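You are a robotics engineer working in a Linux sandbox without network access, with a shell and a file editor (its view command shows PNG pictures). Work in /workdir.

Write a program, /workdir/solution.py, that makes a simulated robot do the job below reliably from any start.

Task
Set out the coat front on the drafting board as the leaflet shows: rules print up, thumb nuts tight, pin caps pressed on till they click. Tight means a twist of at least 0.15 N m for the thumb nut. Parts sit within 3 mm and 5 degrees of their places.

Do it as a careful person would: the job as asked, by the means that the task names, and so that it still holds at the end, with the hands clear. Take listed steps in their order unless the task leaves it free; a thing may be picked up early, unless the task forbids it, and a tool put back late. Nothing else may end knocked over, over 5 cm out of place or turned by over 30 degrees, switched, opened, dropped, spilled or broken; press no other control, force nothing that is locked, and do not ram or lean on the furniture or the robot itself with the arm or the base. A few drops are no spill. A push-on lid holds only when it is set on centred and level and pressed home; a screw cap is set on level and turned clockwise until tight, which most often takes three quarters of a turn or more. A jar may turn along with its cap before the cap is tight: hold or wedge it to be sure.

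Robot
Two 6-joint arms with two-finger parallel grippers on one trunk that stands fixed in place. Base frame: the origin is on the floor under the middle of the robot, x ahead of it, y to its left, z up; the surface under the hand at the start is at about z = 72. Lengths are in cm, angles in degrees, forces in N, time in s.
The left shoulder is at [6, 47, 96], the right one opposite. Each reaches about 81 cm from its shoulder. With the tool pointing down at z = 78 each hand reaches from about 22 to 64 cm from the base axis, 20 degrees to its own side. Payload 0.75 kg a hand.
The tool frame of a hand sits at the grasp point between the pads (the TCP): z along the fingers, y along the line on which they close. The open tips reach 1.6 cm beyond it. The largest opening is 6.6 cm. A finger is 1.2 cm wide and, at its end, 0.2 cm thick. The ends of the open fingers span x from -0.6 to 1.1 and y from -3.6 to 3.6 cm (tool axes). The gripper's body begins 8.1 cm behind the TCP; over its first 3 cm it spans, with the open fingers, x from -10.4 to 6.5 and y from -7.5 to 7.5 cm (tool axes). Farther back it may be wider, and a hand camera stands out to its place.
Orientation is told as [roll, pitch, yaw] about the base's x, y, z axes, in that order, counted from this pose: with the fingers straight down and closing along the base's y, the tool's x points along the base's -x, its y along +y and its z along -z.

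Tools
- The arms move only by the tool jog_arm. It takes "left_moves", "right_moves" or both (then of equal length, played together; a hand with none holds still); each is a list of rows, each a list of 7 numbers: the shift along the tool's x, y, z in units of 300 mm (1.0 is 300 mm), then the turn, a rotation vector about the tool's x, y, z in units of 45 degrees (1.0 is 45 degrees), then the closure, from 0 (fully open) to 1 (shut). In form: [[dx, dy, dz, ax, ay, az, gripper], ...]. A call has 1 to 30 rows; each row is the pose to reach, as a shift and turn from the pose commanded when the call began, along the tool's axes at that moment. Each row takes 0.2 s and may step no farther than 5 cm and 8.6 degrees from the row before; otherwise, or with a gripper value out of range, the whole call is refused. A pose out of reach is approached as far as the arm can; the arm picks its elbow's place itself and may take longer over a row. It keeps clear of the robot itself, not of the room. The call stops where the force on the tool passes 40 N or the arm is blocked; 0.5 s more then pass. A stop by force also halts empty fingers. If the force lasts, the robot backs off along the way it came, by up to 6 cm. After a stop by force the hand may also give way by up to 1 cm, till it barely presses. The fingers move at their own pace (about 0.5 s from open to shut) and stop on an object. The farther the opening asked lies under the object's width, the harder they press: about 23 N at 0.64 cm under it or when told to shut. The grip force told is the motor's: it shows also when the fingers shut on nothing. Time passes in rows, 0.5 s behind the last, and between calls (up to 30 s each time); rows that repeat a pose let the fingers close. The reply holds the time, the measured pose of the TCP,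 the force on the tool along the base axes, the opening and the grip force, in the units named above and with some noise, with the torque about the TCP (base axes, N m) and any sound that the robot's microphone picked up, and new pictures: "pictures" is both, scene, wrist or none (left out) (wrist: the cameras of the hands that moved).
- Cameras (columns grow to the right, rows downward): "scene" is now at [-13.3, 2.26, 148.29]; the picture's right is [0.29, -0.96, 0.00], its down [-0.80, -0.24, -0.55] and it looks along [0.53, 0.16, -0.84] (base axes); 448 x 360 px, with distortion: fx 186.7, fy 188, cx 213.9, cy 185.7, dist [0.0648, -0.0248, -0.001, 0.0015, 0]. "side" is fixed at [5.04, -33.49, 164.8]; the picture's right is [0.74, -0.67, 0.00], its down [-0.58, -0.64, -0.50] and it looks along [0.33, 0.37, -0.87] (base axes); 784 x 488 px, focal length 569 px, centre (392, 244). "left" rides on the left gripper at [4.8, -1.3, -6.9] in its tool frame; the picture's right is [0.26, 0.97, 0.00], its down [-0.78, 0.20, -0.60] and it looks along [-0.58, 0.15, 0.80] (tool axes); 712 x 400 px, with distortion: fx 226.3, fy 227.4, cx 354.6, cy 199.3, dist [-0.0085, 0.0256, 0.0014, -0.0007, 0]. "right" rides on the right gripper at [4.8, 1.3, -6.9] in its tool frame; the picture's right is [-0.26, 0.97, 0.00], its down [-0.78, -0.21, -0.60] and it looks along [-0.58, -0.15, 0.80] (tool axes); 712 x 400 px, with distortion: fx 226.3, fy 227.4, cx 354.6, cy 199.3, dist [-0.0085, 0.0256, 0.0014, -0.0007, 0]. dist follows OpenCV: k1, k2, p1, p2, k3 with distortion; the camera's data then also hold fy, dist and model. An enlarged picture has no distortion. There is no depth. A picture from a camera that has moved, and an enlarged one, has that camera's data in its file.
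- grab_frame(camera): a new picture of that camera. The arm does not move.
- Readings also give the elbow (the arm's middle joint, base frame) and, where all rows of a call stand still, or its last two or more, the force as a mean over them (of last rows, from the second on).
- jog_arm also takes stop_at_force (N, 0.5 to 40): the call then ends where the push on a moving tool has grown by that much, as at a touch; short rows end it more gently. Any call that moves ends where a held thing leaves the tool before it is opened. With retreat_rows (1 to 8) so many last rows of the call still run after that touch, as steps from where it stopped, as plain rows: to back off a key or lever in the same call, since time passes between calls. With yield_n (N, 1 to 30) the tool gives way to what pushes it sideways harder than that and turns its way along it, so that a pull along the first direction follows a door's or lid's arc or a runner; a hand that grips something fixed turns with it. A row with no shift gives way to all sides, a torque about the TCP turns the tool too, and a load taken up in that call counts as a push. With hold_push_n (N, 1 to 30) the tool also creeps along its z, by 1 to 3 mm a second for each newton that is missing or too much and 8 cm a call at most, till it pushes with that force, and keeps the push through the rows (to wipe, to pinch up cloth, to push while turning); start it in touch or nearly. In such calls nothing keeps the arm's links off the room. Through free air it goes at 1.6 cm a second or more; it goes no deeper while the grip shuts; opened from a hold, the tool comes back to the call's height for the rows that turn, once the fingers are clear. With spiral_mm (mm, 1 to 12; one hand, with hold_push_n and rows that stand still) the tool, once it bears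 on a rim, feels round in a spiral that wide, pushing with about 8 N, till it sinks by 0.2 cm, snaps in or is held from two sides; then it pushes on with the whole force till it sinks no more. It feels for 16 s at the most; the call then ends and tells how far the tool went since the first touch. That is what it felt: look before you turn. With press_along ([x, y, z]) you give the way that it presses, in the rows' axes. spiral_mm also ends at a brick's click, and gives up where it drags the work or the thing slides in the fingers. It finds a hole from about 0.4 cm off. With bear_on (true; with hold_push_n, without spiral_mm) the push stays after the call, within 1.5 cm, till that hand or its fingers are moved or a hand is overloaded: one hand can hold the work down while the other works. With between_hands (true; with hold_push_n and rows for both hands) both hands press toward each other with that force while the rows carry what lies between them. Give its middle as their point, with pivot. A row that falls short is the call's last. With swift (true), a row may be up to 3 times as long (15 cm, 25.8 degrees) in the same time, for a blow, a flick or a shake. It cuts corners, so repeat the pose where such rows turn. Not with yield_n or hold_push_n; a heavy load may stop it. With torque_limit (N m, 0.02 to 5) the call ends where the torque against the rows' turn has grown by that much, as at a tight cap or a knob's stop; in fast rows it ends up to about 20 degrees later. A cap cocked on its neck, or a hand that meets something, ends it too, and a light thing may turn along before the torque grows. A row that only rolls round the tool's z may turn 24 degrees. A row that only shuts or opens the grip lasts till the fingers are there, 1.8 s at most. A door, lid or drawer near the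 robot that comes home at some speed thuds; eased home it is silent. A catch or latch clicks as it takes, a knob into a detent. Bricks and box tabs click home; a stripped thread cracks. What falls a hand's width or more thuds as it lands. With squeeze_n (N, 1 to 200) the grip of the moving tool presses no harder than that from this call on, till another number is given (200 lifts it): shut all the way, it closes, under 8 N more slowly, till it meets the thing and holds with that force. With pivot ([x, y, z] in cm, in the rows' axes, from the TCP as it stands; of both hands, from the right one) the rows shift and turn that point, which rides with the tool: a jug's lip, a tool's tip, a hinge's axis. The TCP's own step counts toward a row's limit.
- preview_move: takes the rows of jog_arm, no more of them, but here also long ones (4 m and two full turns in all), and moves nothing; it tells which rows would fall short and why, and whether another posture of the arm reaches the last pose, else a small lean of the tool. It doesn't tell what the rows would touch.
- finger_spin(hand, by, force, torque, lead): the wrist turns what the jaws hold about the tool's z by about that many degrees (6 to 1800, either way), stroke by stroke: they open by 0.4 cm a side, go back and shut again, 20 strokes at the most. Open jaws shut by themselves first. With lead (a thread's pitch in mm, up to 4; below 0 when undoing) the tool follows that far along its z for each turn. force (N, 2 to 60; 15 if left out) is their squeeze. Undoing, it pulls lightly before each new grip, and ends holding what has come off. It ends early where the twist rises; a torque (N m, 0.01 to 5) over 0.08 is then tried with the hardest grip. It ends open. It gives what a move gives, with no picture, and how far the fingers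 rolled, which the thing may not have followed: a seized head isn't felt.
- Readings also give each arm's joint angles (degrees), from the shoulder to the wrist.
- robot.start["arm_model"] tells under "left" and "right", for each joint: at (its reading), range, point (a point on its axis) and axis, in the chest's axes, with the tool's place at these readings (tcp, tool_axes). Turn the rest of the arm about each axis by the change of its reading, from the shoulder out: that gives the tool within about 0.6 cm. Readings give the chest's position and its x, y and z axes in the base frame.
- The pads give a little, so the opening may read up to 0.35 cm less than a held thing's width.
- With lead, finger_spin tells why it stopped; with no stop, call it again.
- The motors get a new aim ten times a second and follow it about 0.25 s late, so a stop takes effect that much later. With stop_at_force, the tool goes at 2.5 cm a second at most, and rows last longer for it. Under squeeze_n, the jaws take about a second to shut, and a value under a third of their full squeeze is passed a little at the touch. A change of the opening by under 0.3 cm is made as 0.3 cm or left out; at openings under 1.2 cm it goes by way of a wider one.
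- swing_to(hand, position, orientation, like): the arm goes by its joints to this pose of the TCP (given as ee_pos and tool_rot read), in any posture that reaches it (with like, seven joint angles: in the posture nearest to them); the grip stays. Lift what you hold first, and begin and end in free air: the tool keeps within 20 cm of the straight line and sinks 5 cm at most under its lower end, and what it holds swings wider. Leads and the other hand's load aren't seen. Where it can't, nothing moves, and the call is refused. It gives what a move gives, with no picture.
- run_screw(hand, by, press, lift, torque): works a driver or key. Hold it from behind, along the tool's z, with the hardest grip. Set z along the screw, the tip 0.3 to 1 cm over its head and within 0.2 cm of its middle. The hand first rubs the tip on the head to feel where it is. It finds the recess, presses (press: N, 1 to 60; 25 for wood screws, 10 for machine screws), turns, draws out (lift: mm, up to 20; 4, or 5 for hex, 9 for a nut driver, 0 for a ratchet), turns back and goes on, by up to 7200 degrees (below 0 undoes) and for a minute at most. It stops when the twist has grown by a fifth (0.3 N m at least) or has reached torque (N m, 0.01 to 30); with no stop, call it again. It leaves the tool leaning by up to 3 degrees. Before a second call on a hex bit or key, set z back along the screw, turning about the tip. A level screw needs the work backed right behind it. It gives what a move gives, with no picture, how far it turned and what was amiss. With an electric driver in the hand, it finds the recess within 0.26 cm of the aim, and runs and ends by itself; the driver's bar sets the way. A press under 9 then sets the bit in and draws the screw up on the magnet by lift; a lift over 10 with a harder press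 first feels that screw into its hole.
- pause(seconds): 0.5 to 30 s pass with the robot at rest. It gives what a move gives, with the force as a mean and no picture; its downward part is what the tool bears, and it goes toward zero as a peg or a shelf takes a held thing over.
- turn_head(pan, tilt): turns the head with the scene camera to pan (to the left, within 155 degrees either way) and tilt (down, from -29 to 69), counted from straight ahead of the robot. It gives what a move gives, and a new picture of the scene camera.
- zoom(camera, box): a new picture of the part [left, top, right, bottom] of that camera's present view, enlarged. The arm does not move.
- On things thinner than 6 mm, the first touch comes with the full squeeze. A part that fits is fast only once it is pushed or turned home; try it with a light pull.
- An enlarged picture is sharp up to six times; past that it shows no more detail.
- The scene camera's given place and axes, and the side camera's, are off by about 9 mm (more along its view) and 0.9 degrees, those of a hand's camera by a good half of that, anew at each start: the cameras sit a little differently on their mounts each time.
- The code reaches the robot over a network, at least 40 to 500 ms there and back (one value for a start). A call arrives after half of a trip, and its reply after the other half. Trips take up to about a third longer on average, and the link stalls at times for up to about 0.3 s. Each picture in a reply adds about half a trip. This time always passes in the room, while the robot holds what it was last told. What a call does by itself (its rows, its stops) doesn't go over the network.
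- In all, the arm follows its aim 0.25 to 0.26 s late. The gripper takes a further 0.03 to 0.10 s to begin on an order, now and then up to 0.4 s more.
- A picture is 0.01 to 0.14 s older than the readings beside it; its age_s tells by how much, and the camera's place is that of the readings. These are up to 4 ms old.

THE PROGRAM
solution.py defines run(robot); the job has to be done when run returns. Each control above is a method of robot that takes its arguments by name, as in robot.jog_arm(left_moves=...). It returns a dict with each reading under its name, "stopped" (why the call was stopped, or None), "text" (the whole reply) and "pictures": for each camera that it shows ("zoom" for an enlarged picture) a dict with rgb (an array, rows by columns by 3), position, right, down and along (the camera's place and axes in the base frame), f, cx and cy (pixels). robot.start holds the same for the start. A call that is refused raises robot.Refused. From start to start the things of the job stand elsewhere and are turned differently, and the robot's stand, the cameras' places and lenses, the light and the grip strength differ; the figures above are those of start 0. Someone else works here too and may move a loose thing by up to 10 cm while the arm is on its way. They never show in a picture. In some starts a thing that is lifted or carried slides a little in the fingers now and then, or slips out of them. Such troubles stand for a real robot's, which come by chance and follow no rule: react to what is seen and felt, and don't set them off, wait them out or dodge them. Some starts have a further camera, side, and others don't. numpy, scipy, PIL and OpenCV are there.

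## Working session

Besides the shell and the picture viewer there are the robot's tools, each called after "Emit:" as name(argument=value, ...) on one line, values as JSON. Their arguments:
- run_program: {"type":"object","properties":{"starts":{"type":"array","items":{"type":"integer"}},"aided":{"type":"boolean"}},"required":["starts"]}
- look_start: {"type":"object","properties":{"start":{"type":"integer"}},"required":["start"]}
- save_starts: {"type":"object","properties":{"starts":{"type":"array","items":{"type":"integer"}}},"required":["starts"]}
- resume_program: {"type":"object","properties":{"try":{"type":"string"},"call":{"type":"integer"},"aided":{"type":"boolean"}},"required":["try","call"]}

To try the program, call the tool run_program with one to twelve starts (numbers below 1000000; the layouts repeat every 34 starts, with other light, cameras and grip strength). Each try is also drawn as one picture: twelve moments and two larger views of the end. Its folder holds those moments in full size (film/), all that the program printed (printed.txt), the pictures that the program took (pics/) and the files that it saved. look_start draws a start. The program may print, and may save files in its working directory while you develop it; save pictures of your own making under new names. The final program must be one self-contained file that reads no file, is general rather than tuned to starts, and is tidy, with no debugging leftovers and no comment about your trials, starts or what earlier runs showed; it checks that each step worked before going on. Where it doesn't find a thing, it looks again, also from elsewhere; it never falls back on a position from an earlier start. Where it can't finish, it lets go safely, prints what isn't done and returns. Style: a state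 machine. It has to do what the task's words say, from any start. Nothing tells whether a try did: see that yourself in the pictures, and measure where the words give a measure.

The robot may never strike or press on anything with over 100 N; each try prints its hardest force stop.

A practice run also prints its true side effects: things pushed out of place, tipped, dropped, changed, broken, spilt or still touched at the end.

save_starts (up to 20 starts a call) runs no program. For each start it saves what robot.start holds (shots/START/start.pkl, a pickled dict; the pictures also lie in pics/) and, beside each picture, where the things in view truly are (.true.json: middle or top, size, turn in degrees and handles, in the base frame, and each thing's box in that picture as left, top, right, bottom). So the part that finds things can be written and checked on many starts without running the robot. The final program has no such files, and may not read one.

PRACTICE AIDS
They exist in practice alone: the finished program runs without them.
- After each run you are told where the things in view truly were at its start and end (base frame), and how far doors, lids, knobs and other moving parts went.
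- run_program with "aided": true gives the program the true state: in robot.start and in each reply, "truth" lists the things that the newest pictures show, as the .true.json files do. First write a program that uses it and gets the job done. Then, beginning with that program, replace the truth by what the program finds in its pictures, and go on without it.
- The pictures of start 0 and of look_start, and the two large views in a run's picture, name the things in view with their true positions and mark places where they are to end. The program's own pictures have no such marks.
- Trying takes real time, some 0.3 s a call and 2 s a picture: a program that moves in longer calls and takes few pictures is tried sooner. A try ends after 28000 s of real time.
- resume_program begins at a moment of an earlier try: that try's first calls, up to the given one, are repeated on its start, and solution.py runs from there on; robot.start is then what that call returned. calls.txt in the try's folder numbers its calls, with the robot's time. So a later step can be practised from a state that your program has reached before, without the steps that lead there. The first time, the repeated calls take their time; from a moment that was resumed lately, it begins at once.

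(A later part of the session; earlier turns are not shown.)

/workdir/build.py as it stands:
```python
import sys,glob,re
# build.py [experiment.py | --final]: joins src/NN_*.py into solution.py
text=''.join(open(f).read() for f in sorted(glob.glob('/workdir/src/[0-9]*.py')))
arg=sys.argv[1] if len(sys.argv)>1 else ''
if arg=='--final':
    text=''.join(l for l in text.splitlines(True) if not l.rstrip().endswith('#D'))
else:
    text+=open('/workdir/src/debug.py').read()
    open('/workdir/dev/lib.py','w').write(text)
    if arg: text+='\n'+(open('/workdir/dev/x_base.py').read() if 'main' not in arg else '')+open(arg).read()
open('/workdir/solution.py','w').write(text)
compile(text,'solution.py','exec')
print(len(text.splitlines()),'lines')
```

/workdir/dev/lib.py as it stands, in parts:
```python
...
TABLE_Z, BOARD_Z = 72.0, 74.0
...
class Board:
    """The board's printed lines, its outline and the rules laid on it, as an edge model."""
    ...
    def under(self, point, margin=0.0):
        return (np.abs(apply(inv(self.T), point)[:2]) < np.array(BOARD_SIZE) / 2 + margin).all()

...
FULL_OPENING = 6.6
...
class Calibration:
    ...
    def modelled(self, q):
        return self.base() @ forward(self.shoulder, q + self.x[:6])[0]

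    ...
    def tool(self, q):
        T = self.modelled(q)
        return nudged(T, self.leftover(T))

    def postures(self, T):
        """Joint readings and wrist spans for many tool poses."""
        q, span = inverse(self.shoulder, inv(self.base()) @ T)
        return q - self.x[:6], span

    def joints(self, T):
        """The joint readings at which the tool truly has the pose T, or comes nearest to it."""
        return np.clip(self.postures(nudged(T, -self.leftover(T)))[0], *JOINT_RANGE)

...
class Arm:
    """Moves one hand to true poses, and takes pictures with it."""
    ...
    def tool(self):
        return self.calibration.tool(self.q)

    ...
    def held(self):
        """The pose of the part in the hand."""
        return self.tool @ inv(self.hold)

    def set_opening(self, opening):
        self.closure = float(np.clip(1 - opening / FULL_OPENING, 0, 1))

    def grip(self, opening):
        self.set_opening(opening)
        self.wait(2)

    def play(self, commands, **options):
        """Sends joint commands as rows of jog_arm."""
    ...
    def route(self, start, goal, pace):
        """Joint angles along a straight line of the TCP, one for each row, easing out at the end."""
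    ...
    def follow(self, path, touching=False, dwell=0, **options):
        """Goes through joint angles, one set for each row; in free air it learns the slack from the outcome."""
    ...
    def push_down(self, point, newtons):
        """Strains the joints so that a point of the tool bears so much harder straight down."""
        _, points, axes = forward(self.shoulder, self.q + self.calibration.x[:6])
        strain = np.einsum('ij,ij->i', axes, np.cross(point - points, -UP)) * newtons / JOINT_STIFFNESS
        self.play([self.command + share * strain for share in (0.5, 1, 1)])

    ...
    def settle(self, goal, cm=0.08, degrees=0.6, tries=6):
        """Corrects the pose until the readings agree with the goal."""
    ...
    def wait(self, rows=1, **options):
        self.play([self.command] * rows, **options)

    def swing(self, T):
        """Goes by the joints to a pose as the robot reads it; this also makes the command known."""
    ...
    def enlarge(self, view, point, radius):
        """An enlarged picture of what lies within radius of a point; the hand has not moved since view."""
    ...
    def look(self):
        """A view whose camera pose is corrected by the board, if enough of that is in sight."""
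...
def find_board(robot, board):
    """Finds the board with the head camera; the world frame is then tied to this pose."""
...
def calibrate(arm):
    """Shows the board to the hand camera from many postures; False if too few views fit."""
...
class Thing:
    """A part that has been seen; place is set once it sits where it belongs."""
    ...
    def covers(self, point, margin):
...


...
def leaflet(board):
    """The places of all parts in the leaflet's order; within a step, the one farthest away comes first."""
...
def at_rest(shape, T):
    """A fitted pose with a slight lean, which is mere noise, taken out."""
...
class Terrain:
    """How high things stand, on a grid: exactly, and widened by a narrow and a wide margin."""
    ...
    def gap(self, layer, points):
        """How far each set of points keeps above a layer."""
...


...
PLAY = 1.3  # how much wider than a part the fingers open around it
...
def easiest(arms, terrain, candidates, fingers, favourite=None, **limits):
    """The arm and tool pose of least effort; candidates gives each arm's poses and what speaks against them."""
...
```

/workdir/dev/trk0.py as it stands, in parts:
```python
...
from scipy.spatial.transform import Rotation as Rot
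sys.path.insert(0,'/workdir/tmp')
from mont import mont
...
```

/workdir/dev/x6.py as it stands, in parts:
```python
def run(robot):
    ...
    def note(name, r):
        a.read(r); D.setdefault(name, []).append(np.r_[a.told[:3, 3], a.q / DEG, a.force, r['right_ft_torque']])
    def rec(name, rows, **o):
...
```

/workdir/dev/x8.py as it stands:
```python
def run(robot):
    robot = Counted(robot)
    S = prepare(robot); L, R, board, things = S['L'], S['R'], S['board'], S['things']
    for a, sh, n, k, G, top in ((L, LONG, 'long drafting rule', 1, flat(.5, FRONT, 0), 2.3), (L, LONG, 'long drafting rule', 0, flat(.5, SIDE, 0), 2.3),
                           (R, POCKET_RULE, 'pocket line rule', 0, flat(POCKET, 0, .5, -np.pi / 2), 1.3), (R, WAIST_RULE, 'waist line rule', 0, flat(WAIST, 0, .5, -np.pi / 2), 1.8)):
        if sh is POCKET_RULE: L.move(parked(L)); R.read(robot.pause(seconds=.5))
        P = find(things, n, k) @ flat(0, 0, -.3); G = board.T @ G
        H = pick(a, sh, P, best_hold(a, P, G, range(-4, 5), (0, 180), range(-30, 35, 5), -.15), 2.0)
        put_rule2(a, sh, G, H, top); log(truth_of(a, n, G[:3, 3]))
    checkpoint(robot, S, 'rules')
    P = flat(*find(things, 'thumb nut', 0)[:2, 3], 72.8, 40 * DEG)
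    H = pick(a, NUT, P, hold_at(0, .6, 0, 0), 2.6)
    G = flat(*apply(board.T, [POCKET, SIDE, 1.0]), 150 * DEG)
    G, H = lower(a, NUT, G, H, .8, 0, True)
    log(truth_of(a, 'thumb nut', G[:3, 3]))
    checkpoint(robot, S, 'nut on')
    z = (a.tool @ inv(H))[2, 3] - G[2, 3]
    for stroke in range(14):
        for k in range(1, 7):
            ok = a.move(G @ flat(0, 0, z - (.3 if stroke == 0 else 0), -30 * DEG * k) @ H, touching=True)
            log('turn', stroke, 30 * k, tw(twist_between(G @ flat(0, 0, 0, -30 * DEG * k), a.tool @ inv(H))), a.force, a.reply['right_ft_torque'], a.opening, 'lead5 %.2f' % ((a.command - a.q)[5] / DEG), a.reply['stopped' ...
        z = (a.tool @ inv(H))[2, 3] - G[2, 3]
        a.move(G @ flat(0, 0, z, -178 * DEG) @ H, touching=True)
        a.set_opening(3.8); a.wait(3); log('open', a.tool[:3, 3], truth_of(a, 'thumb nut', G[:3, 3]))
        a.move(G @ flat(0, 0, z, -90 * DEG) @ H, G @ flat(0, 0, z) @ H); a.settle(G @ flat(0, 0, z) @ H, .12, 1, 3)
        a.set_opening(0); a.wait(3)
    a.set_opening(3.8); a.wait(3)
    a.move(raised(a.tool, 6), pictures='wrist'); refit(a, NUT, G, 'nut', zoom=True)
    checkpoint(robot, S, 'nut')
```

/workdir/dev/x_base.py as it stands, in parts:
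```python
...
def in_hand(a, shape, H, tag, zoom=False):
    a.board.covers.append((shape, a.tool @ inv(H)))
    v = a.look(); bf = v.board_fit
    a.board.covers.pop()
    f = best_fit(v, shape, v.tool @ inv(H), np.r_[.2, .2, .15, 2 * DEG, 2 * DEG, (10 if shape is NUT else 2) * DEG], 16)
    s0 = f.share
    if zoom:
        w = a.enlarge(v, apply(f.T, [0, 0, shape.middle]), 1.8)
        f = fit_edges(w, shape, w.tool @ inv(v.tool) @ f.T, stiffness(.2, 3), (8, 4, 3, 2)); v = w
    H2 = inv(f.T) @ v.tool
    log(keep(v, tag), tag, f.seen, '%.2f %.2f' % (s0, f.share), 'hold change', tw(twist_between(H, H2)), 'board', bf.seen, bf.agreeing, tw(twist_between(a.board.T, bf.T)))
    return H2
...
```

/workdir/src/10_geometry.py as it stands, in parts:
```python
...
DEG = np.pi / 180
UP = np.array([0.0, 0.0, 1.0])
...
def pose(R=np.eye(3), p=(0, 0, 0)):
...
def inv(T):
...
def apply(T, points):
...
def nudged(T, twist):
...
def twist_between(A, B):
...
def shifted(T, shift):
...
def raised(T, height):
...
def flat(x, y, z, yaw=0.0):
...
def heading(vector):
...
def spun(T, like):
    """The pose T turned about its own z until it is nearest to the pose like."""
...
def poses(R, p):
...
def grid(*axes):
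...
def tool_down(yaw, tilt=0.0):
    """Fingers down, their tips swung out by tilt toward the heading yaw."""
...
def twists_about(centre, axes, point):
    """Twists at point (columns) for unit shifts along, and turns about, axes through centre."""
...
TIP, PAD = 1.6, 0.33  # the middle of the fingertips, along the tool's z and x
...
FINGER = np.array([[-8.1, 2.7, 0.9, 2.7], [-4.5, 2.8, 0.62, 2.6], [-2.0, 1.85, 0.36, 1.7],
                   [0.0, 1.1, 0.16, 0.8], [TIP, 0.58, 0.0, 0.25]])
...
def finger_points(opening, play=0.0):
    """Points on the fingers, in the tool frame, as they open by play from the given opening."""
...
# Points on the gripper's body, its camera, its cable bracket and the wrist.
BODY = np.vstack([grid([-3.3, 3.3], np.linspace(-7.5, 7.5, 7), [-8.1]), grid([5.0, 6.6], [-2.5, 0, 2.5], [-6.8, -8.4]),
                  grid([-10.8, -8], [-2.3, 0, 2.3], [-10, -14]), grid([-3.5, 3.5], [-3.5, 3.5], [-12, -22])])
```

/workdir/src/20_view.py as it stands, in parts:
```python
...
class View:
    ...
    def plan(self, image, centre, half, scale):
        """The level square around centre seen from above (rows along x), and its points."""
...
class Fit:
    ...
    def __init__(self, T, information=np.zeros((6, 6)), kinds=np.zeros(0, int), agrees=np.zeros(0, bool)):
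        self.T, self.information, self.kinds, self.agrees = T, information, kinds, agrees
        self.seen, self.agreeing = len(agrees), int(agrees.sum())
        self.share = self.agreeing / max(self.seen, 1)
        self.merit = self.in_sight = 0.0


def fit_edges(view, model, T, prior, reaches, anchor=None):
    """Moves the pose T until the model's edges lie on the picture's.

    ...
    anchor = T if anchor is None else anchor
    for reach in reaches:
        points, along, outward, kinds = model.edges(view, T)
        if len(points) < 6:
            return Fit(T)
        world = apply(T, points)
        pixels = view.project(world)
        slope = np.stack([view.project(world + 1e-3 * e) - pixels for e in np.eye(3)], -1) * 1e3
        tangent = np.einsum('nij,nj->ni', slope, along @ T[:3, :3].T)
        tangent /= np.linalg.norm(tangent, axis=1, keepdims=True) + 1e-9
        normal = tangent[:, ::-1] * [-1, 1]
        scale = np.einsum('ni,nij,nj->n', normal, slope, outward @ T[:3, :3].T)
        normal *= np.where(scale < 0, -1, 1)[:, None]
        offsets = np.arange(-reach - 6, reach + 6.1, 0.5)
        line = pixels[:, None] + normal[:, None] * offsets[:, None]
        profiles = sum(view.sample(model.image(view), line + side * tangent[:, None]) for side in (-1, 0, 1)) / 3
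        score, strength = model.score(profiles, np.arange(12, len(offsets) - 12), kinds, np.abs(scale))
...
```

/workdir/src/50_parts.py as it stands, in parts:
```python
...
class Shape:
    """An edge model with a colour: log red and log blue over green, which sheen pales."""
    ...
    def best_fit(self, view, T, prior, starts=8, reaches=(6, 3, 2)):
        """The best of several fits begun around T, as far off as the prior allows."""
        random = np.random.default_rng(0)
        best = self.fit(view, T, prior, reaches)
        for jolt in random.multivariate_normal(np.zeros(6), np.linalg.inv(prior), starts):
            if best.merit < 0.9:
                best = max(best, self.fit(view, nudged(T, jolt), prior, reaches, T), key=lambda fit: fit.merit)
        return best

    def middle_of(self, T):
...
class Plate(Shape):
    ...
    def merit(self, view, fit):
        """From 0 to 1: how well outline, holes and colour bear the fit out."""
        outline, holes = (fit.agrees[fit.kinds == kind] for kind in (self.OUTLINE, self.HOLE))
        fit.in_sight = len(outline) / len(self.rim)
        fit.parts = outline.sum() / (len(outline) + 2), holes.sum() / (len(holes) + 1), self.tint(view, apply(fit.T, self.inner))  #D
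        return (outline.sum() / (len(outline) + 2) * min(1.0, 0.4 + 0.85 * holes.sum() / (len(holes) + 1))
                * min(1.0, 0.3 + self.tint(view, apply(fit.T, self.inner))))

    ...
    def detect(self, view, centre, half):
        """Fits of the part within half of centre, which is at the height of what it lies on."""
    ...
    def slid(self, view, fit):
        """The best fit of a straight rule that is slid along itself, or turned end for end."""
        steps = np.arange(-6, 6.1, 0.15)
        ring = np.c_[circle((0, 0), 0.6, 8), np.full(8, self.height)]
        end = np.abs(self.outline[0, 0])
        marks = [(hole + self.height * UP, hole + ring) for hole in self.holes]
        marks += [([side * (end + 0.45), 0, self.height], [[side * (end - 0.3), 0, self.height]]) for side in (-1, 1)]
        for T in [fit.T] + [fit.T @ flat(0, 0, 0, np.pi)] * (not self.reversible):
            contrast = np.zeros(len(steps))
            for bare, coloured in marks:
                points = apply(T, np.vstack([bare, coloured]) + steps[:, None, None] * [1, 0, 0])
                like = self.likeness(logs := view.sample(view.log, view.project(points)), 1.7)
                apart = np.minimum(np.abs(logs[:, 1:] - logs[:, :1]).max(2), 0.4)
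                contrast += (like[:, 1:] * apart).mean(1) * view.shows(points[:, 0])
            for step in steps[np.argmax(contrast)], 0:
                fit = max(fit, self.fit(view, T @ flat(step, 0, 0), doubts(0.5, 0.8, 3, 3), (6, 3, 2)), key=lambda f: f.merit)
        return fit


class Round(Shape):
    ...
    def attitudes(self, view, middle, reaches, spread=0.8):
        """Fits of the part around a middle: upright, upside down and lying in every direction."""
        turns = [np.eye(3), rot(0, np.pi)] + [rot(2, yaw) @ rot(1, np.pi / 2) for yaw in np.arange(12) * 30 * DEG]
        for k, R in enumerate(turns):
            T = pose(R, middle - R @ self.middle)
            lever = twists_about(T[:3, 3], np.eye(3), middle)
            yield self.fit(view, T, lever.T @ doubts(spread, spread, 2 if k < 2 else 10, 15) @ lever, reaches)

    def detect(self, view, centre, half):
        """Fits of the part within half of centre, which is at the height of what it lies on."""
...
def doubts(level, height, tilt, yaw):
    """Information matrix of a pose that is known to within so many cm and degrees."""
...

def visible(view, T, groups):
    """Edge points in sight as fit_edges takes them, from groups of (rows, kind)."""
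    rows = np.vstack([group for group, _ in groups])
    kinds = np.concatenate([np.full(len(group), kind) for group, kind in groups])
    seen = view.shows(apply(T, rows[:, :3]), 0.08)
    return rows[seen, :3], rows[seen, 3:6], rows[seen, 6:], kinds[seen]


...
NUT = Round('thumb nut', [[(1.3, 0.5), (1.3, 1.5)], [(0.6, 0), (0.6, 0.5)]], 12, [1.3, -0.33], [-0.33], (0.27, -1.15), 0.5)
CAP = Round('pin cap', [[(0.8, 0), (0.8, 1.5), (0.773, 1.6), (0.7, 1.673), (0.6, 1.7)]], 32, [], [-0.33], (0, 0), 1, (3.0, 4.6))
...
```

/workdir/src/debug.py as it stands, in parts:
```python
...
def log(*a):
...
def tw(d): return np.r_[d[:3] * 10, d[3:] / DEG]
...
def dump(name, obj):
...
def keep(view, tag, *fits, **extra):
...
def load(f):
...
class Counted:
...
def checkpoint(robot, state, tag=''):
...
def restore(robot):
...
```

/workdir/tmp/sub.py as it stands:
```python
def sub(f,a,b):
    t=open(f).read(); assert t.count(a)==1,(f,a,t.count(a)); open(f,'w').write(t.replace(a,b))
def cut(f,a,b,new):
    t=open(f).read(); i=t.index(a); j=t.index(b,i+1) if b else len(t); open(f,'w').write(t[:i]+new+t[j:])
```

```bash
cd /workdir && python3 - <<'E'
import sys; sys.path.insert(0,'tmp')
from sub import *
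sub('src/10_geometry.py','grid([5.0, 6.6], [-2.5, 0, 2.5], [-6.8, -8.4]),\n','grid([5.0], [-2.5, 0, 2.5], [-6.8]),\n                  grid([6.6], [-2.5, 0, 2.5], [-8.3]),')
sub('src/10_geometry.py','[-8.3]),                  grid([-10.8, -8], [-2.3, 0, 2.3], [-10, -14]), grid','[-8.3]), grid([-10.8, -8], [-2.3, 0, 2.3], [-10, -14]),\n                  grid')
f='src/50_parts.py'
sub(f,'''        return (outline.sum() / (len(outline) + 2) * min(1.0, 0.4 + 0.85 * holes.sum() / (len(holes) + 1))
''','''        return (outline.sum() / (len(outline) + 2) * min(1.0, 0.4 + 0.85 * hole_share(fit))
''')
sub(f,"self.fit(view, T @ flat(step, 0, 0), doubts(0.5, 0.8, 3, 3), (6, 3, 2)), key=lambda f: f.merit)","self.fit(view, T @ flat(step, 0, 0), doubts(0.5, 0.8, 3, 3), (6, 3, 2)),\n                          key=lambda each: each.merit + hole_share(each))")
sub(f,'''def visible(view''','''def hole_share(fit):
    holes = fit.agrees[fit.kinds == Shape.HOLE]
    return holes.sum() / (len(holes) + 1)


def visible(view''')
E
cat > src/80_job.py <<'E'


# ----------------------------------------------------------------------------
# The two hands at work: getting about, finding parts, and fitting them
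# ----------------------------------------------------------------------------

class Hands:
    """One arm works at a time, the other waits out of the way."""

    def __init__(self, robot, board):
        self.board = board
        self.arms = [Arm(robot, name, board) for name in ('left', 'right')]
        self.arm = None

    def rest_pose(self, arm):
        return pose(tool_down(0), (30, 50 * arm.side, 100))

    def park(self):
        if self.arm:
            self.travel(self.arm, self.rest_pose(self.arm))
            self.arm.swing(self.arm.told)
        self.arm = None

    def travel(self, arm, goal, **options):
        """Takes a hand up, across and down to a pose, no higher than it has to go."""
        if arm is not self.arm:
            self.park()
            self.arm = arm
            arm.wait()
        terrain, points = Terrain(self.board, without=arm.load), [finger_points(arm.opening, PLAY), BODY]
        if arm.load:
            points.append(apply(inv(arm.hold), arm.load.shape.hull))
        path = np.array([arm.calibration.modelled(q) for q in [arm.q] + arm.route(arm.q, arm.calibration.joints(goal), 1.5)])
        level = (path[:, 2, 3] + 1.2 - terrain.gap(terrain.unknown, carry(path, np.vstack(points)))).max()
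        arm.move(*[raised(T, level - T[2, 3]) for T in (arm.tool, goal) if T[2, 3] < level - 0.3], goal, **options)

    def view_of(self, point, distance, lengthwise=None):
        """A look down at a point, with the picture's long side along the heading lengthwise; None if out of reach."""
        yaw, tilt = grid(np.arange(0, 360, 15), np.arange(-30, 51, 10)).T * DEG
        R = tool_down(yaw, tilt)

        def candidates(arm):
            sight = R @ [-0.3, 0.08 * arm.side, 0.95]
            cost = 6 * (1 + sight[:, 2]) + (0 if lengthwise is None else 4 * np.cos(yaw - lengthwise) ** 2)
            T = poses(R, point - R @ arm.mount[:3, 3] - distance * sight)
            return T, cost + 0.15 * np.abs(arm.calibration.postures(T)[0][:, 5] - arm.q[5])

        arm, T = easiest(self.arms, Terrain(self.board), candidates, finger_points(FULL_OPENING), self.arm)
        if arm is None:
            return None
        if arm.closure and arm is self.arm:
            arm.move(raised(arm.tool, 2.5))
        arm.set_opening(FULL_OPENING)
        self.travel(arm, T, dwell=1, pictures='wrist')
        return arm.look()

    def examine(self, view, shape, fit):
        """A round part's fit made sure of in an enlarged picture, in whichever attitude suits it best."""
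        middle = shape.middle_of(fit.T)
        close = self.arm.enlarge(view, middle, 2.4)
        best = shape.fit(close, fit.T, about(middle, fit.T, doubts(0.3, 0.8, 4, 15)), (14, 7, 4, 2))
        if best.merit < 0.85 or best.T[2, 2] < 0.95:
            best = max([best, *shape.attitudes(close, middle, (18, 9, 4, 2), 0.5)], key=lambda each: each.merit + 0.05 * each.T[2, 2])
        log(keep(close, 'examine', best), shape.name, 'examine %.2f -> %.2f' % (fit.merit, best.merit), middle, 'lean %.0f' % (np.arccos(np.clip(best.T[2, 2], -1, 1)) / DEG))  #D
        return best

    def scan(self, view, point, shapes):
        """Adds the parts that a view shows around a point to the known things."""
        things = self.board.things
        for shape in shapes:
            ground = (BOARD_Z + 0.3 if self.board.under(point) else TABLE_Z + 0.8) + 0.7 * isinstance(shape, Plate)
            for fit in shape.detect(view, np.r_[point[:2], ground], 20):
                known = [thing for thing in things if thing.covers(shape.middle_of(fit.T), 0.7)
                         and (thing.shape is shape or fit.merit < 0.8 or isinstance(shape, Plate))]
                rivals = [thing for thing in known if thing.shape is shape and not thing.place and thing.quality < SURE]
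                if fit.merit < 0.28 or fit.in_sight < 0.6 or (len(known) > len(rivals) and (fit.merit < 0.8 or any(t.shape is shape for t in known))):
                    continue
                if isinstance(shape, Round):
                    fit = self.examine(view, shape, fit)
                quality = fit.merit * min(1.0, fit.in_sight + 0.15)
                log('  scan', shape.name, '%.2f %.2f' % (fit.merit, fit.in_sight), shape.middle_of(fit.T))  #D
                if quality > max([0.55] + [thing.quality for thing in rivals]):
                    things[:] = [thing for thing in things if thing not in rivals] + [Thing(shape, at_rest(shape, fit.T), quality)]

    def refit(self, view, shape, T, prior, reaches=(8, 4, 2)):
        """The pose of a part near T; that of a round one from an enlarged picture."""
        fit = shape.best_fit(view, T, prior, 8, reaches)
        if isinstance(shape, Round) and fit.merit > 0.15:
            view = self.arm.enlarge(view, shape.middle_of(fit.T), shape.height / 2 + 0.9)
            moved = view.tool @ inv(self.arm.tool)
            fit = max(shape.fit(view, moved @ start, prior, reaches, moved @ T) for start, reaches in ((fit.T, (10, 5, 3, 2)), (T, (24, 12, 6, 3, 2))))
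            fit.T = inv(moved) @ fit.T
        log(keep(view, 'refit', fit), shape.name, 'refit %.2f %.2f' % (fit.merit, fit.in_sight), tw(twist_between(T, fit.T)))  #D
        return fit

    def check_hold(self):
        """Finds how the part sits in the fingers, between which it can only slide and swivel; False if it isn't seen."""
        arm, shape = self.arm, self.arm.load.shape
        view = arm.look()
        T = arm.held
        lever = twists_about(apply(view.tool, [PAD, 0, TIP - 0.3]), view.tool[:3, :3], T[:3, 3])
        spread = lever @ np.diag([0.3, 0.12, 0.25, 1.2 * DEG, 4 * DEG, 1.2 * DEG]) ** 2 @ lever.T
        if isinstance(shape, Round):
            spread[3:, 3:] += np.outer(T[:3, 2], T[:3, 2]) * (12 * DEG) ** 2
        fit = self.refit(view, shape, T, np.linalg.inv(spread))
        log('   board', view.board_fit.seen, view.board_fit.agreeing, tw(twist_between(self.board.T, view.board_fit.T)))  #D
        if fit.merit > 0.4:
            arm.hold = inv(fit.T) @ view.tool
        return fit.merit > 0.4

    def lower(self, target, heights, free_above):
        """Takes the held part down through heights above target, keeping it in line, until it is held up."""
        arm, bias = self.arm, np.zeros(6)
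        for height in heights:
            goal = raised(target, height)
            free = height > free_above
            for attempt in range(10 if free else 2):
                arm.move(nudged(goal, bias) @ arm.hold, pace=1.0, touching=not free)
                miss = apply(arm.held, arm.load.shape.holes) - apply(goal, arm.load.shape.holes)
                off, lag = np.linalg.norm(miss[:, :2], axis=1).max(), (arm.tool[2, 3] - (goal @ arm.hold)[2, 3])
                log('    z %.2f' % height, miss.mean(0) * 10, 'off %.2f' % (off * 10), arm.force, arm.reply.get('heard') or '')  #D
                if (off < 0.06 + 0.007 * attempt and abs(lag) < 0.15) if free else (off < 0.13 or lag > 0.3):
                    break
                if not free:
                    bias = np.clip(bias + 0.5 * twist_between(arm.held, goal) * [1, 1, 0, 0, 0, 1], -0.3, 0.3)
            if not free and lag > 0.42:
                break
        arm.move(raised(nudged(target, bias) @ arm.hold, arm.tool[2, 3] - (target @ arm.hold)[2, 3] - 0.1), pace=1.0, touching=True, pictures='wrist')

    def let_go(self):
        arm = self.arm
        arm.load.T, width, arm.load = arm.held, arm.load.shape.width, None
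        arm.grip(width + PLAY)
        arm.move(raised(arm.tool, 2.5), pace=2.0, touching=True)


# ----------------------------------------------------------------------------
# The job as a state machine: each state does one step, checks it, and names the next state
# ----------------------------------------------------------------------------

State = Enum('State', 'PREPARE CHOOSE SEARCH LOCATE PICK CARRY SET_DOWN INSERT TIGHTEN PRESS CHECK RECOVER FINISH END')
SURE = 0.72  # the quality of a fit from which on a part counts as found
PATIENCE = 9  # failures at one place before giving up


class Job:
    def __init__(self, robot):
        self.robot, self.things = robot, []
        self.board = Board(self.things)
        self.hands = Hands(robot, self.board)
        self.places, self.place, self.thing, self.move = [], None, None, None
        self.misses, self.lost_at = [], None
        self.state = State.PREPARE

    @property
    def arm(self):
        return self.hands.arm

    def run(self):
        while self.state is not State.END:
            trace_state(self)  #D
            try:
                self.state = getattr(self, self.state.name.lower())()
            except (Mishap, self.robot.Refused) as trouble:
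                log('!! MISHAP', trouble)  #D
                self.state = State.END if self.state is State.FINISH else self.failed(State.RECOVER)

    def failed(self, state):
        """Counts a failure and goes on with state, unless there have been too many."""
        log('!! FAILED in', self.state.name, self.place and self.place.shape.name)  #D
        if self.place is None:
            return State.FINISH
        self.place.failures += 1
        return state if self.place.failures < PATIENCE else State.FINISH

    def prepare(self):
        for arm in self.hands.arms:
            arm.swing(self.hands.rest_pose(arm))
        if not find_board(self.robot, self.board):
            return State.FINISH
        self.places = leaflet(self.board)
        self.place = self.places[0]
        for arm in self.hands.arms:
            if not calibrate(arm):
                return State.FINISH
            arm.move(raised(arm.tool, 8), self.hands.rest_pose(arm))
        return State.SEARCH

    def loose(self, shape):
        return [thing for thing in self.things if thing.shape is shape and not thing.place]

    def missing(self):
        lacking = Counter(place.shape for place in self.places)
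        lacking.subtract(thing.shape for thing in self.things if thing.quality >= SURE)
        return [shape for shape, count in lacking.items() if count > 0]

    def lookouts(self):
        """Points to look at, from how far, and along which heading: first where a part was lost, then all over."""
        x, y = self.board.T[:2, 3]
        first = [(x, y + step, 23, 0.0) for step in (25, 37, -25, -37, -49, 48)]
        closer = [(x + dx, y + dy, 19, None) for dx, dy in grid([-13, 0, 13], np.arange(-54, 55, 12))]
        if self.lost_at is None:
            return first + sorted(closer, key=lambda spot: abs(spot[1] - y + 36))
        around = [(*self.lost_at[:2], 20, lengthwise) for lengthwise in (0.0, np.pi / 2)]
        return around + sorted(first + closer, key=lambda spot: np.linalg.norm(self.lost_at[:2] - spot[:2]))

    def search(self):
        for x, y, distance, lengthwise in self.lookouts():
            if not self.missing():
                break
            point = np.array([x, y, BOARD_Z])
            view = self.hands.view_of(point, distance, lengthwise)
            if view:
                log(keep(view, 'search'), 'search', point, [shape.name for shape in self.missing()])  #D
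                self.hands.scan(view, point, self.missing())
        return State.CHOOSE if self.loose(self.place.shape) else State.FINISH

    def lose(self, thing):
        self.things.remove(thing)
        self.lost_at = thing.middle

    def choose(self):
        waiting = [place for place in self.places if not place.thing]
        if not waiting:
            return State.FINISH
        if waiting[0] is not self.place:
            self.place, self.misses = waiting[0], []
        loose = self.loose(self.place.shape)
        if not loose or (self.lost_at is not None and self.missing()):
            return State.SEARCH
        self.lost_at = None
        self.thing = min(loose, key=lambda thing: np.linalg.norm(thing.middle - self.place.T[:3, 3]) + 50 * (thing.quality < SURE))
        return State.LOCATE

    def locate(self):
        thing, shape = self.thing, self.thing.shape
        plate = isinstance(shape, Plate)
        view = self.hands.view_of(thing.middle, 18 if plate else 15, heading(thing.T[:2, 0]) if plate else None)
        if view:
            fit = shape.best_fit(view, thing.T, about(thing.middle, thing.T, doubts(0.5, 0.7, 3, 4 if plate else 15)), 8, (10, 5, 3, 2))
            if not plate:
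                fit = self.hands.examine(view, shape, fit)
            elif shape.straight:
                fit = shape.slid(view, fit)
            log(keep(view, 'locate', fit), shape.name, 'locate %.2f %.2f' % (fit.merit, fit.in_sight), fit.T[:3, 3], tw(twist_between(thing.T, fit.T)))  #D
            if fit.merit < 0.55:
                self.lose(thing)
                return self.failed(State.SEARCH)
            thing.T, thing.quality = at_rest(shape, fit.T), 1.0
        self.move = plan(self.hands.arms, self.board, thing, self.place, self.misses)
        if self.move: log('plan', self.move.arm.name, 'final' if self.move.final else 'transfer', self.move.target[:3, 3], 'tilts', [round(np.arccos(-(T @ self.move.hold)[2, 2]) / DEG) for T in (self.move.source, self.move.target)], 'hold', self.move.hold[:3, 3], 'sweep', round(self.move.sweep / DEG), np.array(plan.note))  #D
        return State.PICK if self.move else State.FINISH

    def pick(self):
        thing, shape, (arm, source, hold, *_) = self.thing, self.thing.shape, self.move
        arm.set_opening(shape.width + PLAY + 0.6)
        for attempt in range(3):
            grasp = source @ hold
            back = UP - grasp[:3, 2]
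            self.hands.travel(arm, shifted(grasp, 3.2 * back / np.linalg.norm(back)), dwell=1, pictures='wrist')
            prior = about(thing.middle, thing.T, doubts(0.35, 0.25, 1.5 if abs(thing.T[2, 2]) > 0.99 else 4, 2 if isinstance(shape, Plate) else 10))
            fit = self.hands.refit(arm.look(), shape, thing.T, prior, (12, 6, 3, 2))
            if fit.merit < 0.45:
                self.misses.append(grasp)
                return self.failed(State.LOCATE)
            moved = np.linalg.norm(shape.middle_of(fit.T) - thing.middle)
            thing.T = at_rest(shape, fit.T)
            source = spun(thing.T, source) if isinstance(shape, Round) else thing.T
            if moved < 0.6:
                break
        grasp = source @ hold
        arm.set_opening(shape.width + PLAY)
        arm.move(raised(grasp, 0.5), pace=1.5)
        arm.settle(raised(grasp, 0.5), 0.12, 1.0, 4)
        for attempt in range(3):
            arm.move(grasp, pace=1.0, touching=True)
            if np.linalg.norm(arm.tool[:3, 3] - grasp[:3, 3]) < 0.14:
                break
        log('  down', tw(twist_between(grasp, arm.tool)), arm.force)  #D
        if arm.tool[2, 3] > grasp[2, 3] + 0.2:
            arm.move(arm.tool, touching=True)
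        arm.grip(0)
        log('  shut', tw(twist_between(grasp, arm.tool)), arm.force, arm.opening)  #D
        if abs(arm.opening - shape.width + 0.15) < 0.3:
            arm.load, arm.hold = thing, inv(thing.T) @ grasp
            arm.move(raised(arm.tool, 2.5), pace=1.5, touching=True)
            self.move = self.move._replace(source=source)
            return State.CARRY
        self.misses.append(grasp)
        arm.grip(shape.width + PLAY)
        arm.move(raised(arm.tool, 3), pace=2.0, touching=True)
        return self.failed(State.LOCATE)

    def target(self):
        """Where the held part is to go; a round one is turned so that the hand comes there as planned."""
        move = self.move
        return spun(move.target, move.target @ move.hold @ inv(self.arm.hold)) if isinstance(self.thing.shape, Round) else move.target

    def put_back(self):
        self.misses.append(self.move.source @ self.move.hold)
        self.move = self.move._replace(target=self.move.source, final=False)
        return self.failed(State.CARRY)

    def carry(self):
        height = self.place.entry + 1.0 if self.move.final else 1.5
        self.hands.travel(self.arm, raised(self.target(), height) @ self.arm.hold, dwell=1, pictures='wrist')
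        seen = self.hands.check_hold()
        if not self.move.final:
            return State.SET_DOWN
        return State.INSERT if seen else self.put_back()

    def set_down(self):
        self.hands.lower(self.target(), [0.4, 0.1, -0.15], 0.3)
        self.hands.let_go()
        self.thing.T = self.target()
        return State.LOCATE

    def insert(self):
        arm, place, shape = self.arm, self.place, self.thing.shape
        for attempt in range(4):
            arm.settle(raised(self.target(), place.entry + 0.35) @ arm.hold, 0.15, 0.7, 2)
            arm.wait(pictures='wrist')
            self.hands.check_hold()
            self.hands.lower(self.target(), np.r_[place.entry + 0.2, np.arange(place.entry - 0.1, -0.4, -0.3)], place.entry + 0.1)
            seen = self.hands.check_hold()
            miss = apply(arm.held, shape.holes) - apply(self.target(), shape.holes)
            off, height = np.linalg.norm(miss[:, :2], axis=1).max(), miss[:, 2].max()
            log('  INSERT', shape.name, attempt, seen, 'off %.2f height %.2f of %.2f' % (off, height, place.last_entry), miss[:, 2])  #D
            if seen and (off < 0.13 and height < place.entry - 0.08 if shape is NUT else off < 0.3 and height < place.last_entry - 0.45):
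                break
            arm.move(raised(arm.tool, place.entry + 0.6 - miss[:, 2].min()), pace=1.0, touching=True)
        else:
            return self.put_back()
        if shape is NUT:
            return State.TIGHTEN
        self.hands.let_go()
        return State.PRESS if shape is CAP else State.CHECK

    def tighten(self):
        arm, sweep = self.arm, self.move.sweep
        start, hold = self.target(), arm.hold
        angles = np.linspace(0, -sweep, int(sweep / (7.5 * DEG)) + 2)
        total = 0
        for stroke in range(60):
            height = arm.held[2, 3] - start[2, 3]
            for part in np.array_split(angles[1:], int(np.ceil(sweep / (61 * DEG)))):
                arm.follow([arm.calibration.joints(raised(start, height - 0.15 * (stroke == 0)) @ flat(0, 0, 0, angle) @ hold) for angle in part], touching=True)
                log('  turn', stroke, round(total - part[-1] / DEG), tw(twist_between(start @ flat(0, 0, 0, part[-1]), arm.held)), arm.force, arm.reply[arm.name + '_ft_torque'], arm.opening, 'lead5 %.2f' % ((arm.command - arm.q)[5] / DEG), arm.reply.get('heard') or '')  #D
            total += sweep / DEG
            height = arm.held[2, 3] - start[2, 3]
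            arm.load = None
            arm.grip(NUT.width + PLAY)
            if total > 2600:
                break
            arm.follow([arm.calibration.joints(raised(start, height) @ flat(0, 0, 0, angle) @ hold) for angle in angles[-2::-1]])
            arm.settle(raised(start, max(0, 0.55 - total / 3600)) @ hold, 0.12, 1.0, 3)
            arm.grip(0)
        arm.move(raised(arm.tool, 2.5), pace=2.0, touching=True)
        return State.CHECK

    def press(self):
        top = apply(self.place.T, UP * (CAP.height + 0.1))
        self.thing.T = self.place.T
        yaw, tilt = grid(np.arange(0, 360, 10), np.arange(-30, 56, 5)).T * DEG
        R = tool_down(yaw, tilt)
        corners = np.c_[PAD + FINGER[-1, 1] * np.clip(tilt / (8 * DEG), -1, 1), 0 * tilt, TIP + 0 * tilt]
        T = poses(R, top - np.einsum('nij,nj->ni', R, corners))
        arm, T = easiest(self.hands.arms, Terrain(self.board, without=self.thing), lambda arm: (T, 0), finger_points(0), self.arm, shoulder_limit=67.5)
        if arm is None:
            return State.FINISH
        arm.set_opening(0)
        self.hands.travel(arm, raised(T, 1.0), dwell=1, pictures='wrist')
        arm.look()
        arm.settle(raised(T, 0.4), 0.1, 1.0)
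        arm.move(raised(T, -0.1), pace=1.0, touching=True)
        resting, arm.clicked = arm.command, False
        log('  press', arm.name, 'tilt %.0f' % (np.arccos(-T[2, 2]) / DEG), tw(twist_between(T, arm.tool)), arm.force)  #D
        for newtons in (10, 6, 4, 4, 3, 3, 3, 3):
            arm.push_down(top, newtons)
            log('   push', newtons, tw(twist_between(T, arm.tool)), arm.force, arm.clicked)  #D
            if arm.clicked or np.linalg.norm(arm.force) > 35:
                break
        arm.play([(arm.command + resting) / 2, resting])
        arm.move(raised(arm.tool, 2.0), pace=1.5, touching=True)
        return State.CHECK if arm.clicked else self.failed(State.PRESS)

    def check(self):
        place, shape = self.place, self.thing.shape
        self.thing.T = spun(place.T, self.thing.T) if isinstance(shape, Round) else self.move.target
        plate = isinstance(shape, Plate)
        view = self.hands.view_of(self.thing.middle, 17 if plate else 13, heading(place.T[:2, 0]) if plate else None)
        fit = self.hands.refit(view, shape, self.thing.T, doubts(0.15, 0.3, 1.5, 1 if plate else 15))
        miss = apply(fit.T, shape.holes) - apply(self.thing.T, shape.holes)
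        log('CHECK', shape.name, '%.2f' % fit.merit, (miss * 10).ravel())  #D
        if fit.merit > 0.5 and np.abs(miss[:, :2]).max() < 0.25 and miss[:, 2].max() < 0.4:
            self.thing.place, place.thing = place, self.thing
            return State.CHOOSE
        self.lose(self.thing)
        return self.failed(State.SEARCH)

    def recover(self):
        arm = self.arm
        holding = arm.load and arm.opening > arm.load.shape.width - 1.0
        if not holding:
            if arm.load:
                arm.load.T = arm.held
                self.lose(arm.load)
            arm.load = None
            arm.grip(arm.opening + PLAY)
        arm.move(raised(arm.tool, 4), pace=2.0, touching=True)
        arm.swing(arm.told)
        return State.CARRY if holding else State.CHOOSE

    def finish(self):
        self.hands.park()
        undone = Counter(place.shape.name for place in self.places if not place.thing)
        if not self.places:
            print('Nothing is done: the drafting board was not found.')
        elif undone:
            print('Not done:', ', '.join(f'{count} x {name}' for name, count in undone.items()))
        else:
            print('The coat front is set out.')
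        return State.END


def run(robot):
    return debug_run(robot)  #D
    Job(robot).run()
E
python3 - <<'E'
import sys; sys.path.insert(0,'/workdir/tmp')
from sub import *
sub('/workdir/src/50_parts.py','''            lever = twists_about(T[:3, 3], np.eye(3), middle)
            yield self.fit(view, T, lever.T @ doubts(spread, spread, 2 if k < 2 else 10, 15) @ lever, reaches)''','''            yield self.fit(view, T, about(middle, T, doubts(spread, spread, 2 if k < 2 else 10, 15)), reaches)''')
sub('/workdir/src/50_parts.py','''def hole_share''','''def about(point, T, information):
    """Information that is given for turns about a point, as it holds for the pose T."""
    lever = twists_about(T[:3, 3], np.eye(3), point)
    return lever.T @ information @ lever


def hole_share''')
sub('/workdir/src/20_view.py','''        self.merit = self.in_sight = 0.0
''','''        self.merit = self.in_sight = 0.0

    def __lt__(self, other):
        return self.merit < other.merit
''')
sub('/workdir/src/50_parts.py',"reaches, T), key=lambda fit: fit.merit)","reaches, T))")
E
cat >> src/debug.py <<'E'
STOP = [None]
def trace_state(job):
    r = job.robot
    if job.state.name in ('CHOOSE', 'TIGHTEN', 'PRESS', 'PICK', 'SEARCH', 'INSERT'): checkpoint(r, job, job.state.name + ' %d ' % sum(bool(p.thing) for p in job.places) + (job.place.shape.name if job.place else ''))
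    else: log('==', job.state.name, 'call', r.n, 't', r.last['time'])
    if STOP[0] and STOP[0](job): job.state = State.FINISH; STOP[0] = None
def debug_run(robot):
    robot = Counted(robot)
    job = restore(robot) or Job(robot)
    try: job.run()
    except Exception:
        log(traceback.format_exc()); print(traceback.format_exc()[-600:])
    dump('moves.pkl', _MOVES)
E
cat > dev/a_main.py <<'E'
STOP[0] = lambda job: job.state.name == 'CHOOSE' and job.places[7].thing
E
python3 build.py dev/a_main.py; grep -n "BODY =" -A3 src/10_geometry.py
```

```text
1835 lines
182:BODY = np.vstack([grid([-3.3, 3.3], np.linspace(-7.5, 7.5, 7), [-8.1]), grid([5.0], [-2.5, 0, 2.5], [-6.8]),
183-                  grid([6.6], [-2.5, 0, 2.5], [-8.3]), grid([-10.8, -8], [-2.3, 0, 2.3], [-10, -14]),
184-                  grid([-3.5, 3.5], [-3.5, 3.5], [-12, -22])])
```

Emit:
run_program(starts=[0,7])

```text
start 0: the program ran to its end; ended at 876 s after 586 calls; force stops 0; side effects: none; picture: runs/028_start0/film.png
truly, at the start (base frame, cm): drafting board middle [42.4, 11.6, 74.2], turned 85.0 degrees; long drafting rule middle [44.5, 51.7, 73.8], turned -2.0 degrees; long drafting rule middle [44.2, 46.5, 73.8], turned -2.0 degrees; top line rule middle [43.8, 36.1, 73.8], turned -2.0 degrees; chest line rule middle [51.0, -16.0, 73.8], turned 0.0 degrees; waist line rule middle [51.0, -11.0, 73.8], turned 0.0 degrees; pocket line rule middle [51.0, -21.0, 73.8], turned 0.0 degrees; lapel rule middle [44.0, 41.3, 73.8], turned -2.0 degrees; armhole template middle [51.6, -28.1, 73.8], turned 0.0 degrees; button peg middle [30.1, -31.7, 74.3], turned 168.0 degrees; button peg middle [27.5, -17.6, 73.5], turned 36.0 degrees; thumb nut middle [39.5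, -11.5, 73.5], turned 90.0 degrees; thumb nut middle [39.5, -17.5, 73.5], turned 90.0 degrees; thumb nut middle [39.5, -23.5, 73.5], turned 90.0 degrees; thumb nut middle [40.9, -28.7, 73.5], turned -175.0 degrees; pin cap middle [34.8, -10.9, 73.6], turned 90.0 degrees
truly, at the end (base frame, cm): drafting board middle [42.4, 11.6, 74.2], turned 85.0 degrees; long drafting rule middle [36.0, 12.6, 74.2], turned 85.0 degrees; long drafting rule middle [48.9, 11.5, 74.2], turned 85.0 degrees; top line rule middle [43.7, 25.0, 74.7], turned 174.0 degrees; chest line rule middle [42.7, 13.6, 74.7], turned 175.0 degrees; waist line rule middle [41.8, 4.5, 74.7], turned -5.0 degrees; pocket line rule middle [41.3, -0.8, 74.7], turned -5.0 degrees; lapel rule middle [44.0, 41.3, 73.8], turned -2.0 degrees; armhole template middle [51.6, -28.0, 73.8], turned 0.0 degrees; button peg middle [30.1, -31.7, 74.3], turned 168.0 degrees; button peg middle [27.5, -17.6, 73.5], turned 36.0 degrees; thumb nut middle [39.5, -11.4, 73.5], turned 90.0 degrees; thumb nut middle [39.5, -17.4, 73.5], turned 90.0 degrees; thumb nut middle [39.5, -23.4, 73.5], turned 90.0 degrees; thumb nut middle [40.9, -28.6, 73.5], turned -175.0 degrees; pin cap middle [34.8, -10.8, 73.6], turned 90.0 degrees
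Not done: 1 x lapel rule, 1 x armhole template, 4 x thumb nut, 5 x pin cap, 2 x button peg

start 7: the program ran to its end; ended at 599 s after 308 calls; force stops 0; side effects: none; picture: runs/028_start7/film.png
truly, at the start (base frame, cm): drafting board middle [40.6, 21.6, 74.2], turned -90.0 degrees; long drafting rule middle [42.6, 59.8, 73.8], turned 2.0 degrees; long drafting rule middle [42.7, 54.7, 73.8], turned 2.0 degrees; top line rule middle [43.0, 44.3, 73.8], turned 2.0 degrees; chest line rule middle [51.0, -6.0, 73.8], turned 0.0 degrees; waist line rule middle [51.0, -1.0, 73.8], turned 0.0 degrees; pocket line rule middle [51.0, -11.0, 73.8], turned 0.0 degrees; lapel rule middle [42.9, 49.5, 73.8], turned 2.0 degrees; armhole template middle [51.6, -18.1, 73.8], turned 0.0 degrees; button peg middle [28.4, -23.4, 73.5], turned -121.0 degrees; button peg middle [27.3, -19.6, 73.5], turned 5.0 degrees; thumb nut middle [39.5, -1.5, 73.5], turned 90.0 degrees; thumb nut middle [38.7, -6.3, 73.5], turned -152.0 degrees; thumb nut middle [39.5, -13.5, 73.5], turned 90.0 degrees; thumb nut middle [40.1, -21.2, 73.5], turned -126.0 degrees; pin cap middle [34.8, -0.9, 73.6], turned 90.0 degrees
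truly, at the end (base frame, cm): drafting board middle [40.6, 21.6, 74.2], turned -90.0 degrees; long drafting rule middle [34.1, 21.2, 74.2], turned -91.0 degrees; long drafting rule middle [47.1, 20.9, 74.2], turned -90.0 degrees; top line rule middle [40.4, 8.1, 74.7], turned 0.0 degrees; chest line rule middle [40.6, 19.4, 74.7], turned 180.0 degrees; waist line rule middle [51.1, -1.0, 73.8], turned 0.0 degrees; pocket line rule middle [40.7, 34.0, 74.7], turned 0.0 degrees; lapel rule middle [42.9, 49.5, 73.8], turned 2.0 degrees; armhole template middle [51.7, -18.0, 73.8], turned 0.0 degrees; button peg middle [28.4, -23.4, 73.5], turned -121.0 degrees; button peg middle [27.3, -19.6, 73.5], turned 5.0 degrees; thumb nut middle [39.6, -1.5, 73.5], turned 90.0 degrees; thumb nut middle [38.8, -6.3, 73.5], turned -152.0 degrees; thumb nut middle [39.6, -13.5, 73.5], turned 90.0 degrees; thumb nut middle [40.2, -21.2, 73.5], turned -126.0 degrees; pin cap middle [34.9, -0.9, 73.6], turned 90.0 degrees
Not done: 1 x waist rule, 1 x lapel rule, 1 x armhole template, 4 x thumb nut, 5 x pin cap, 2 x button peg
```

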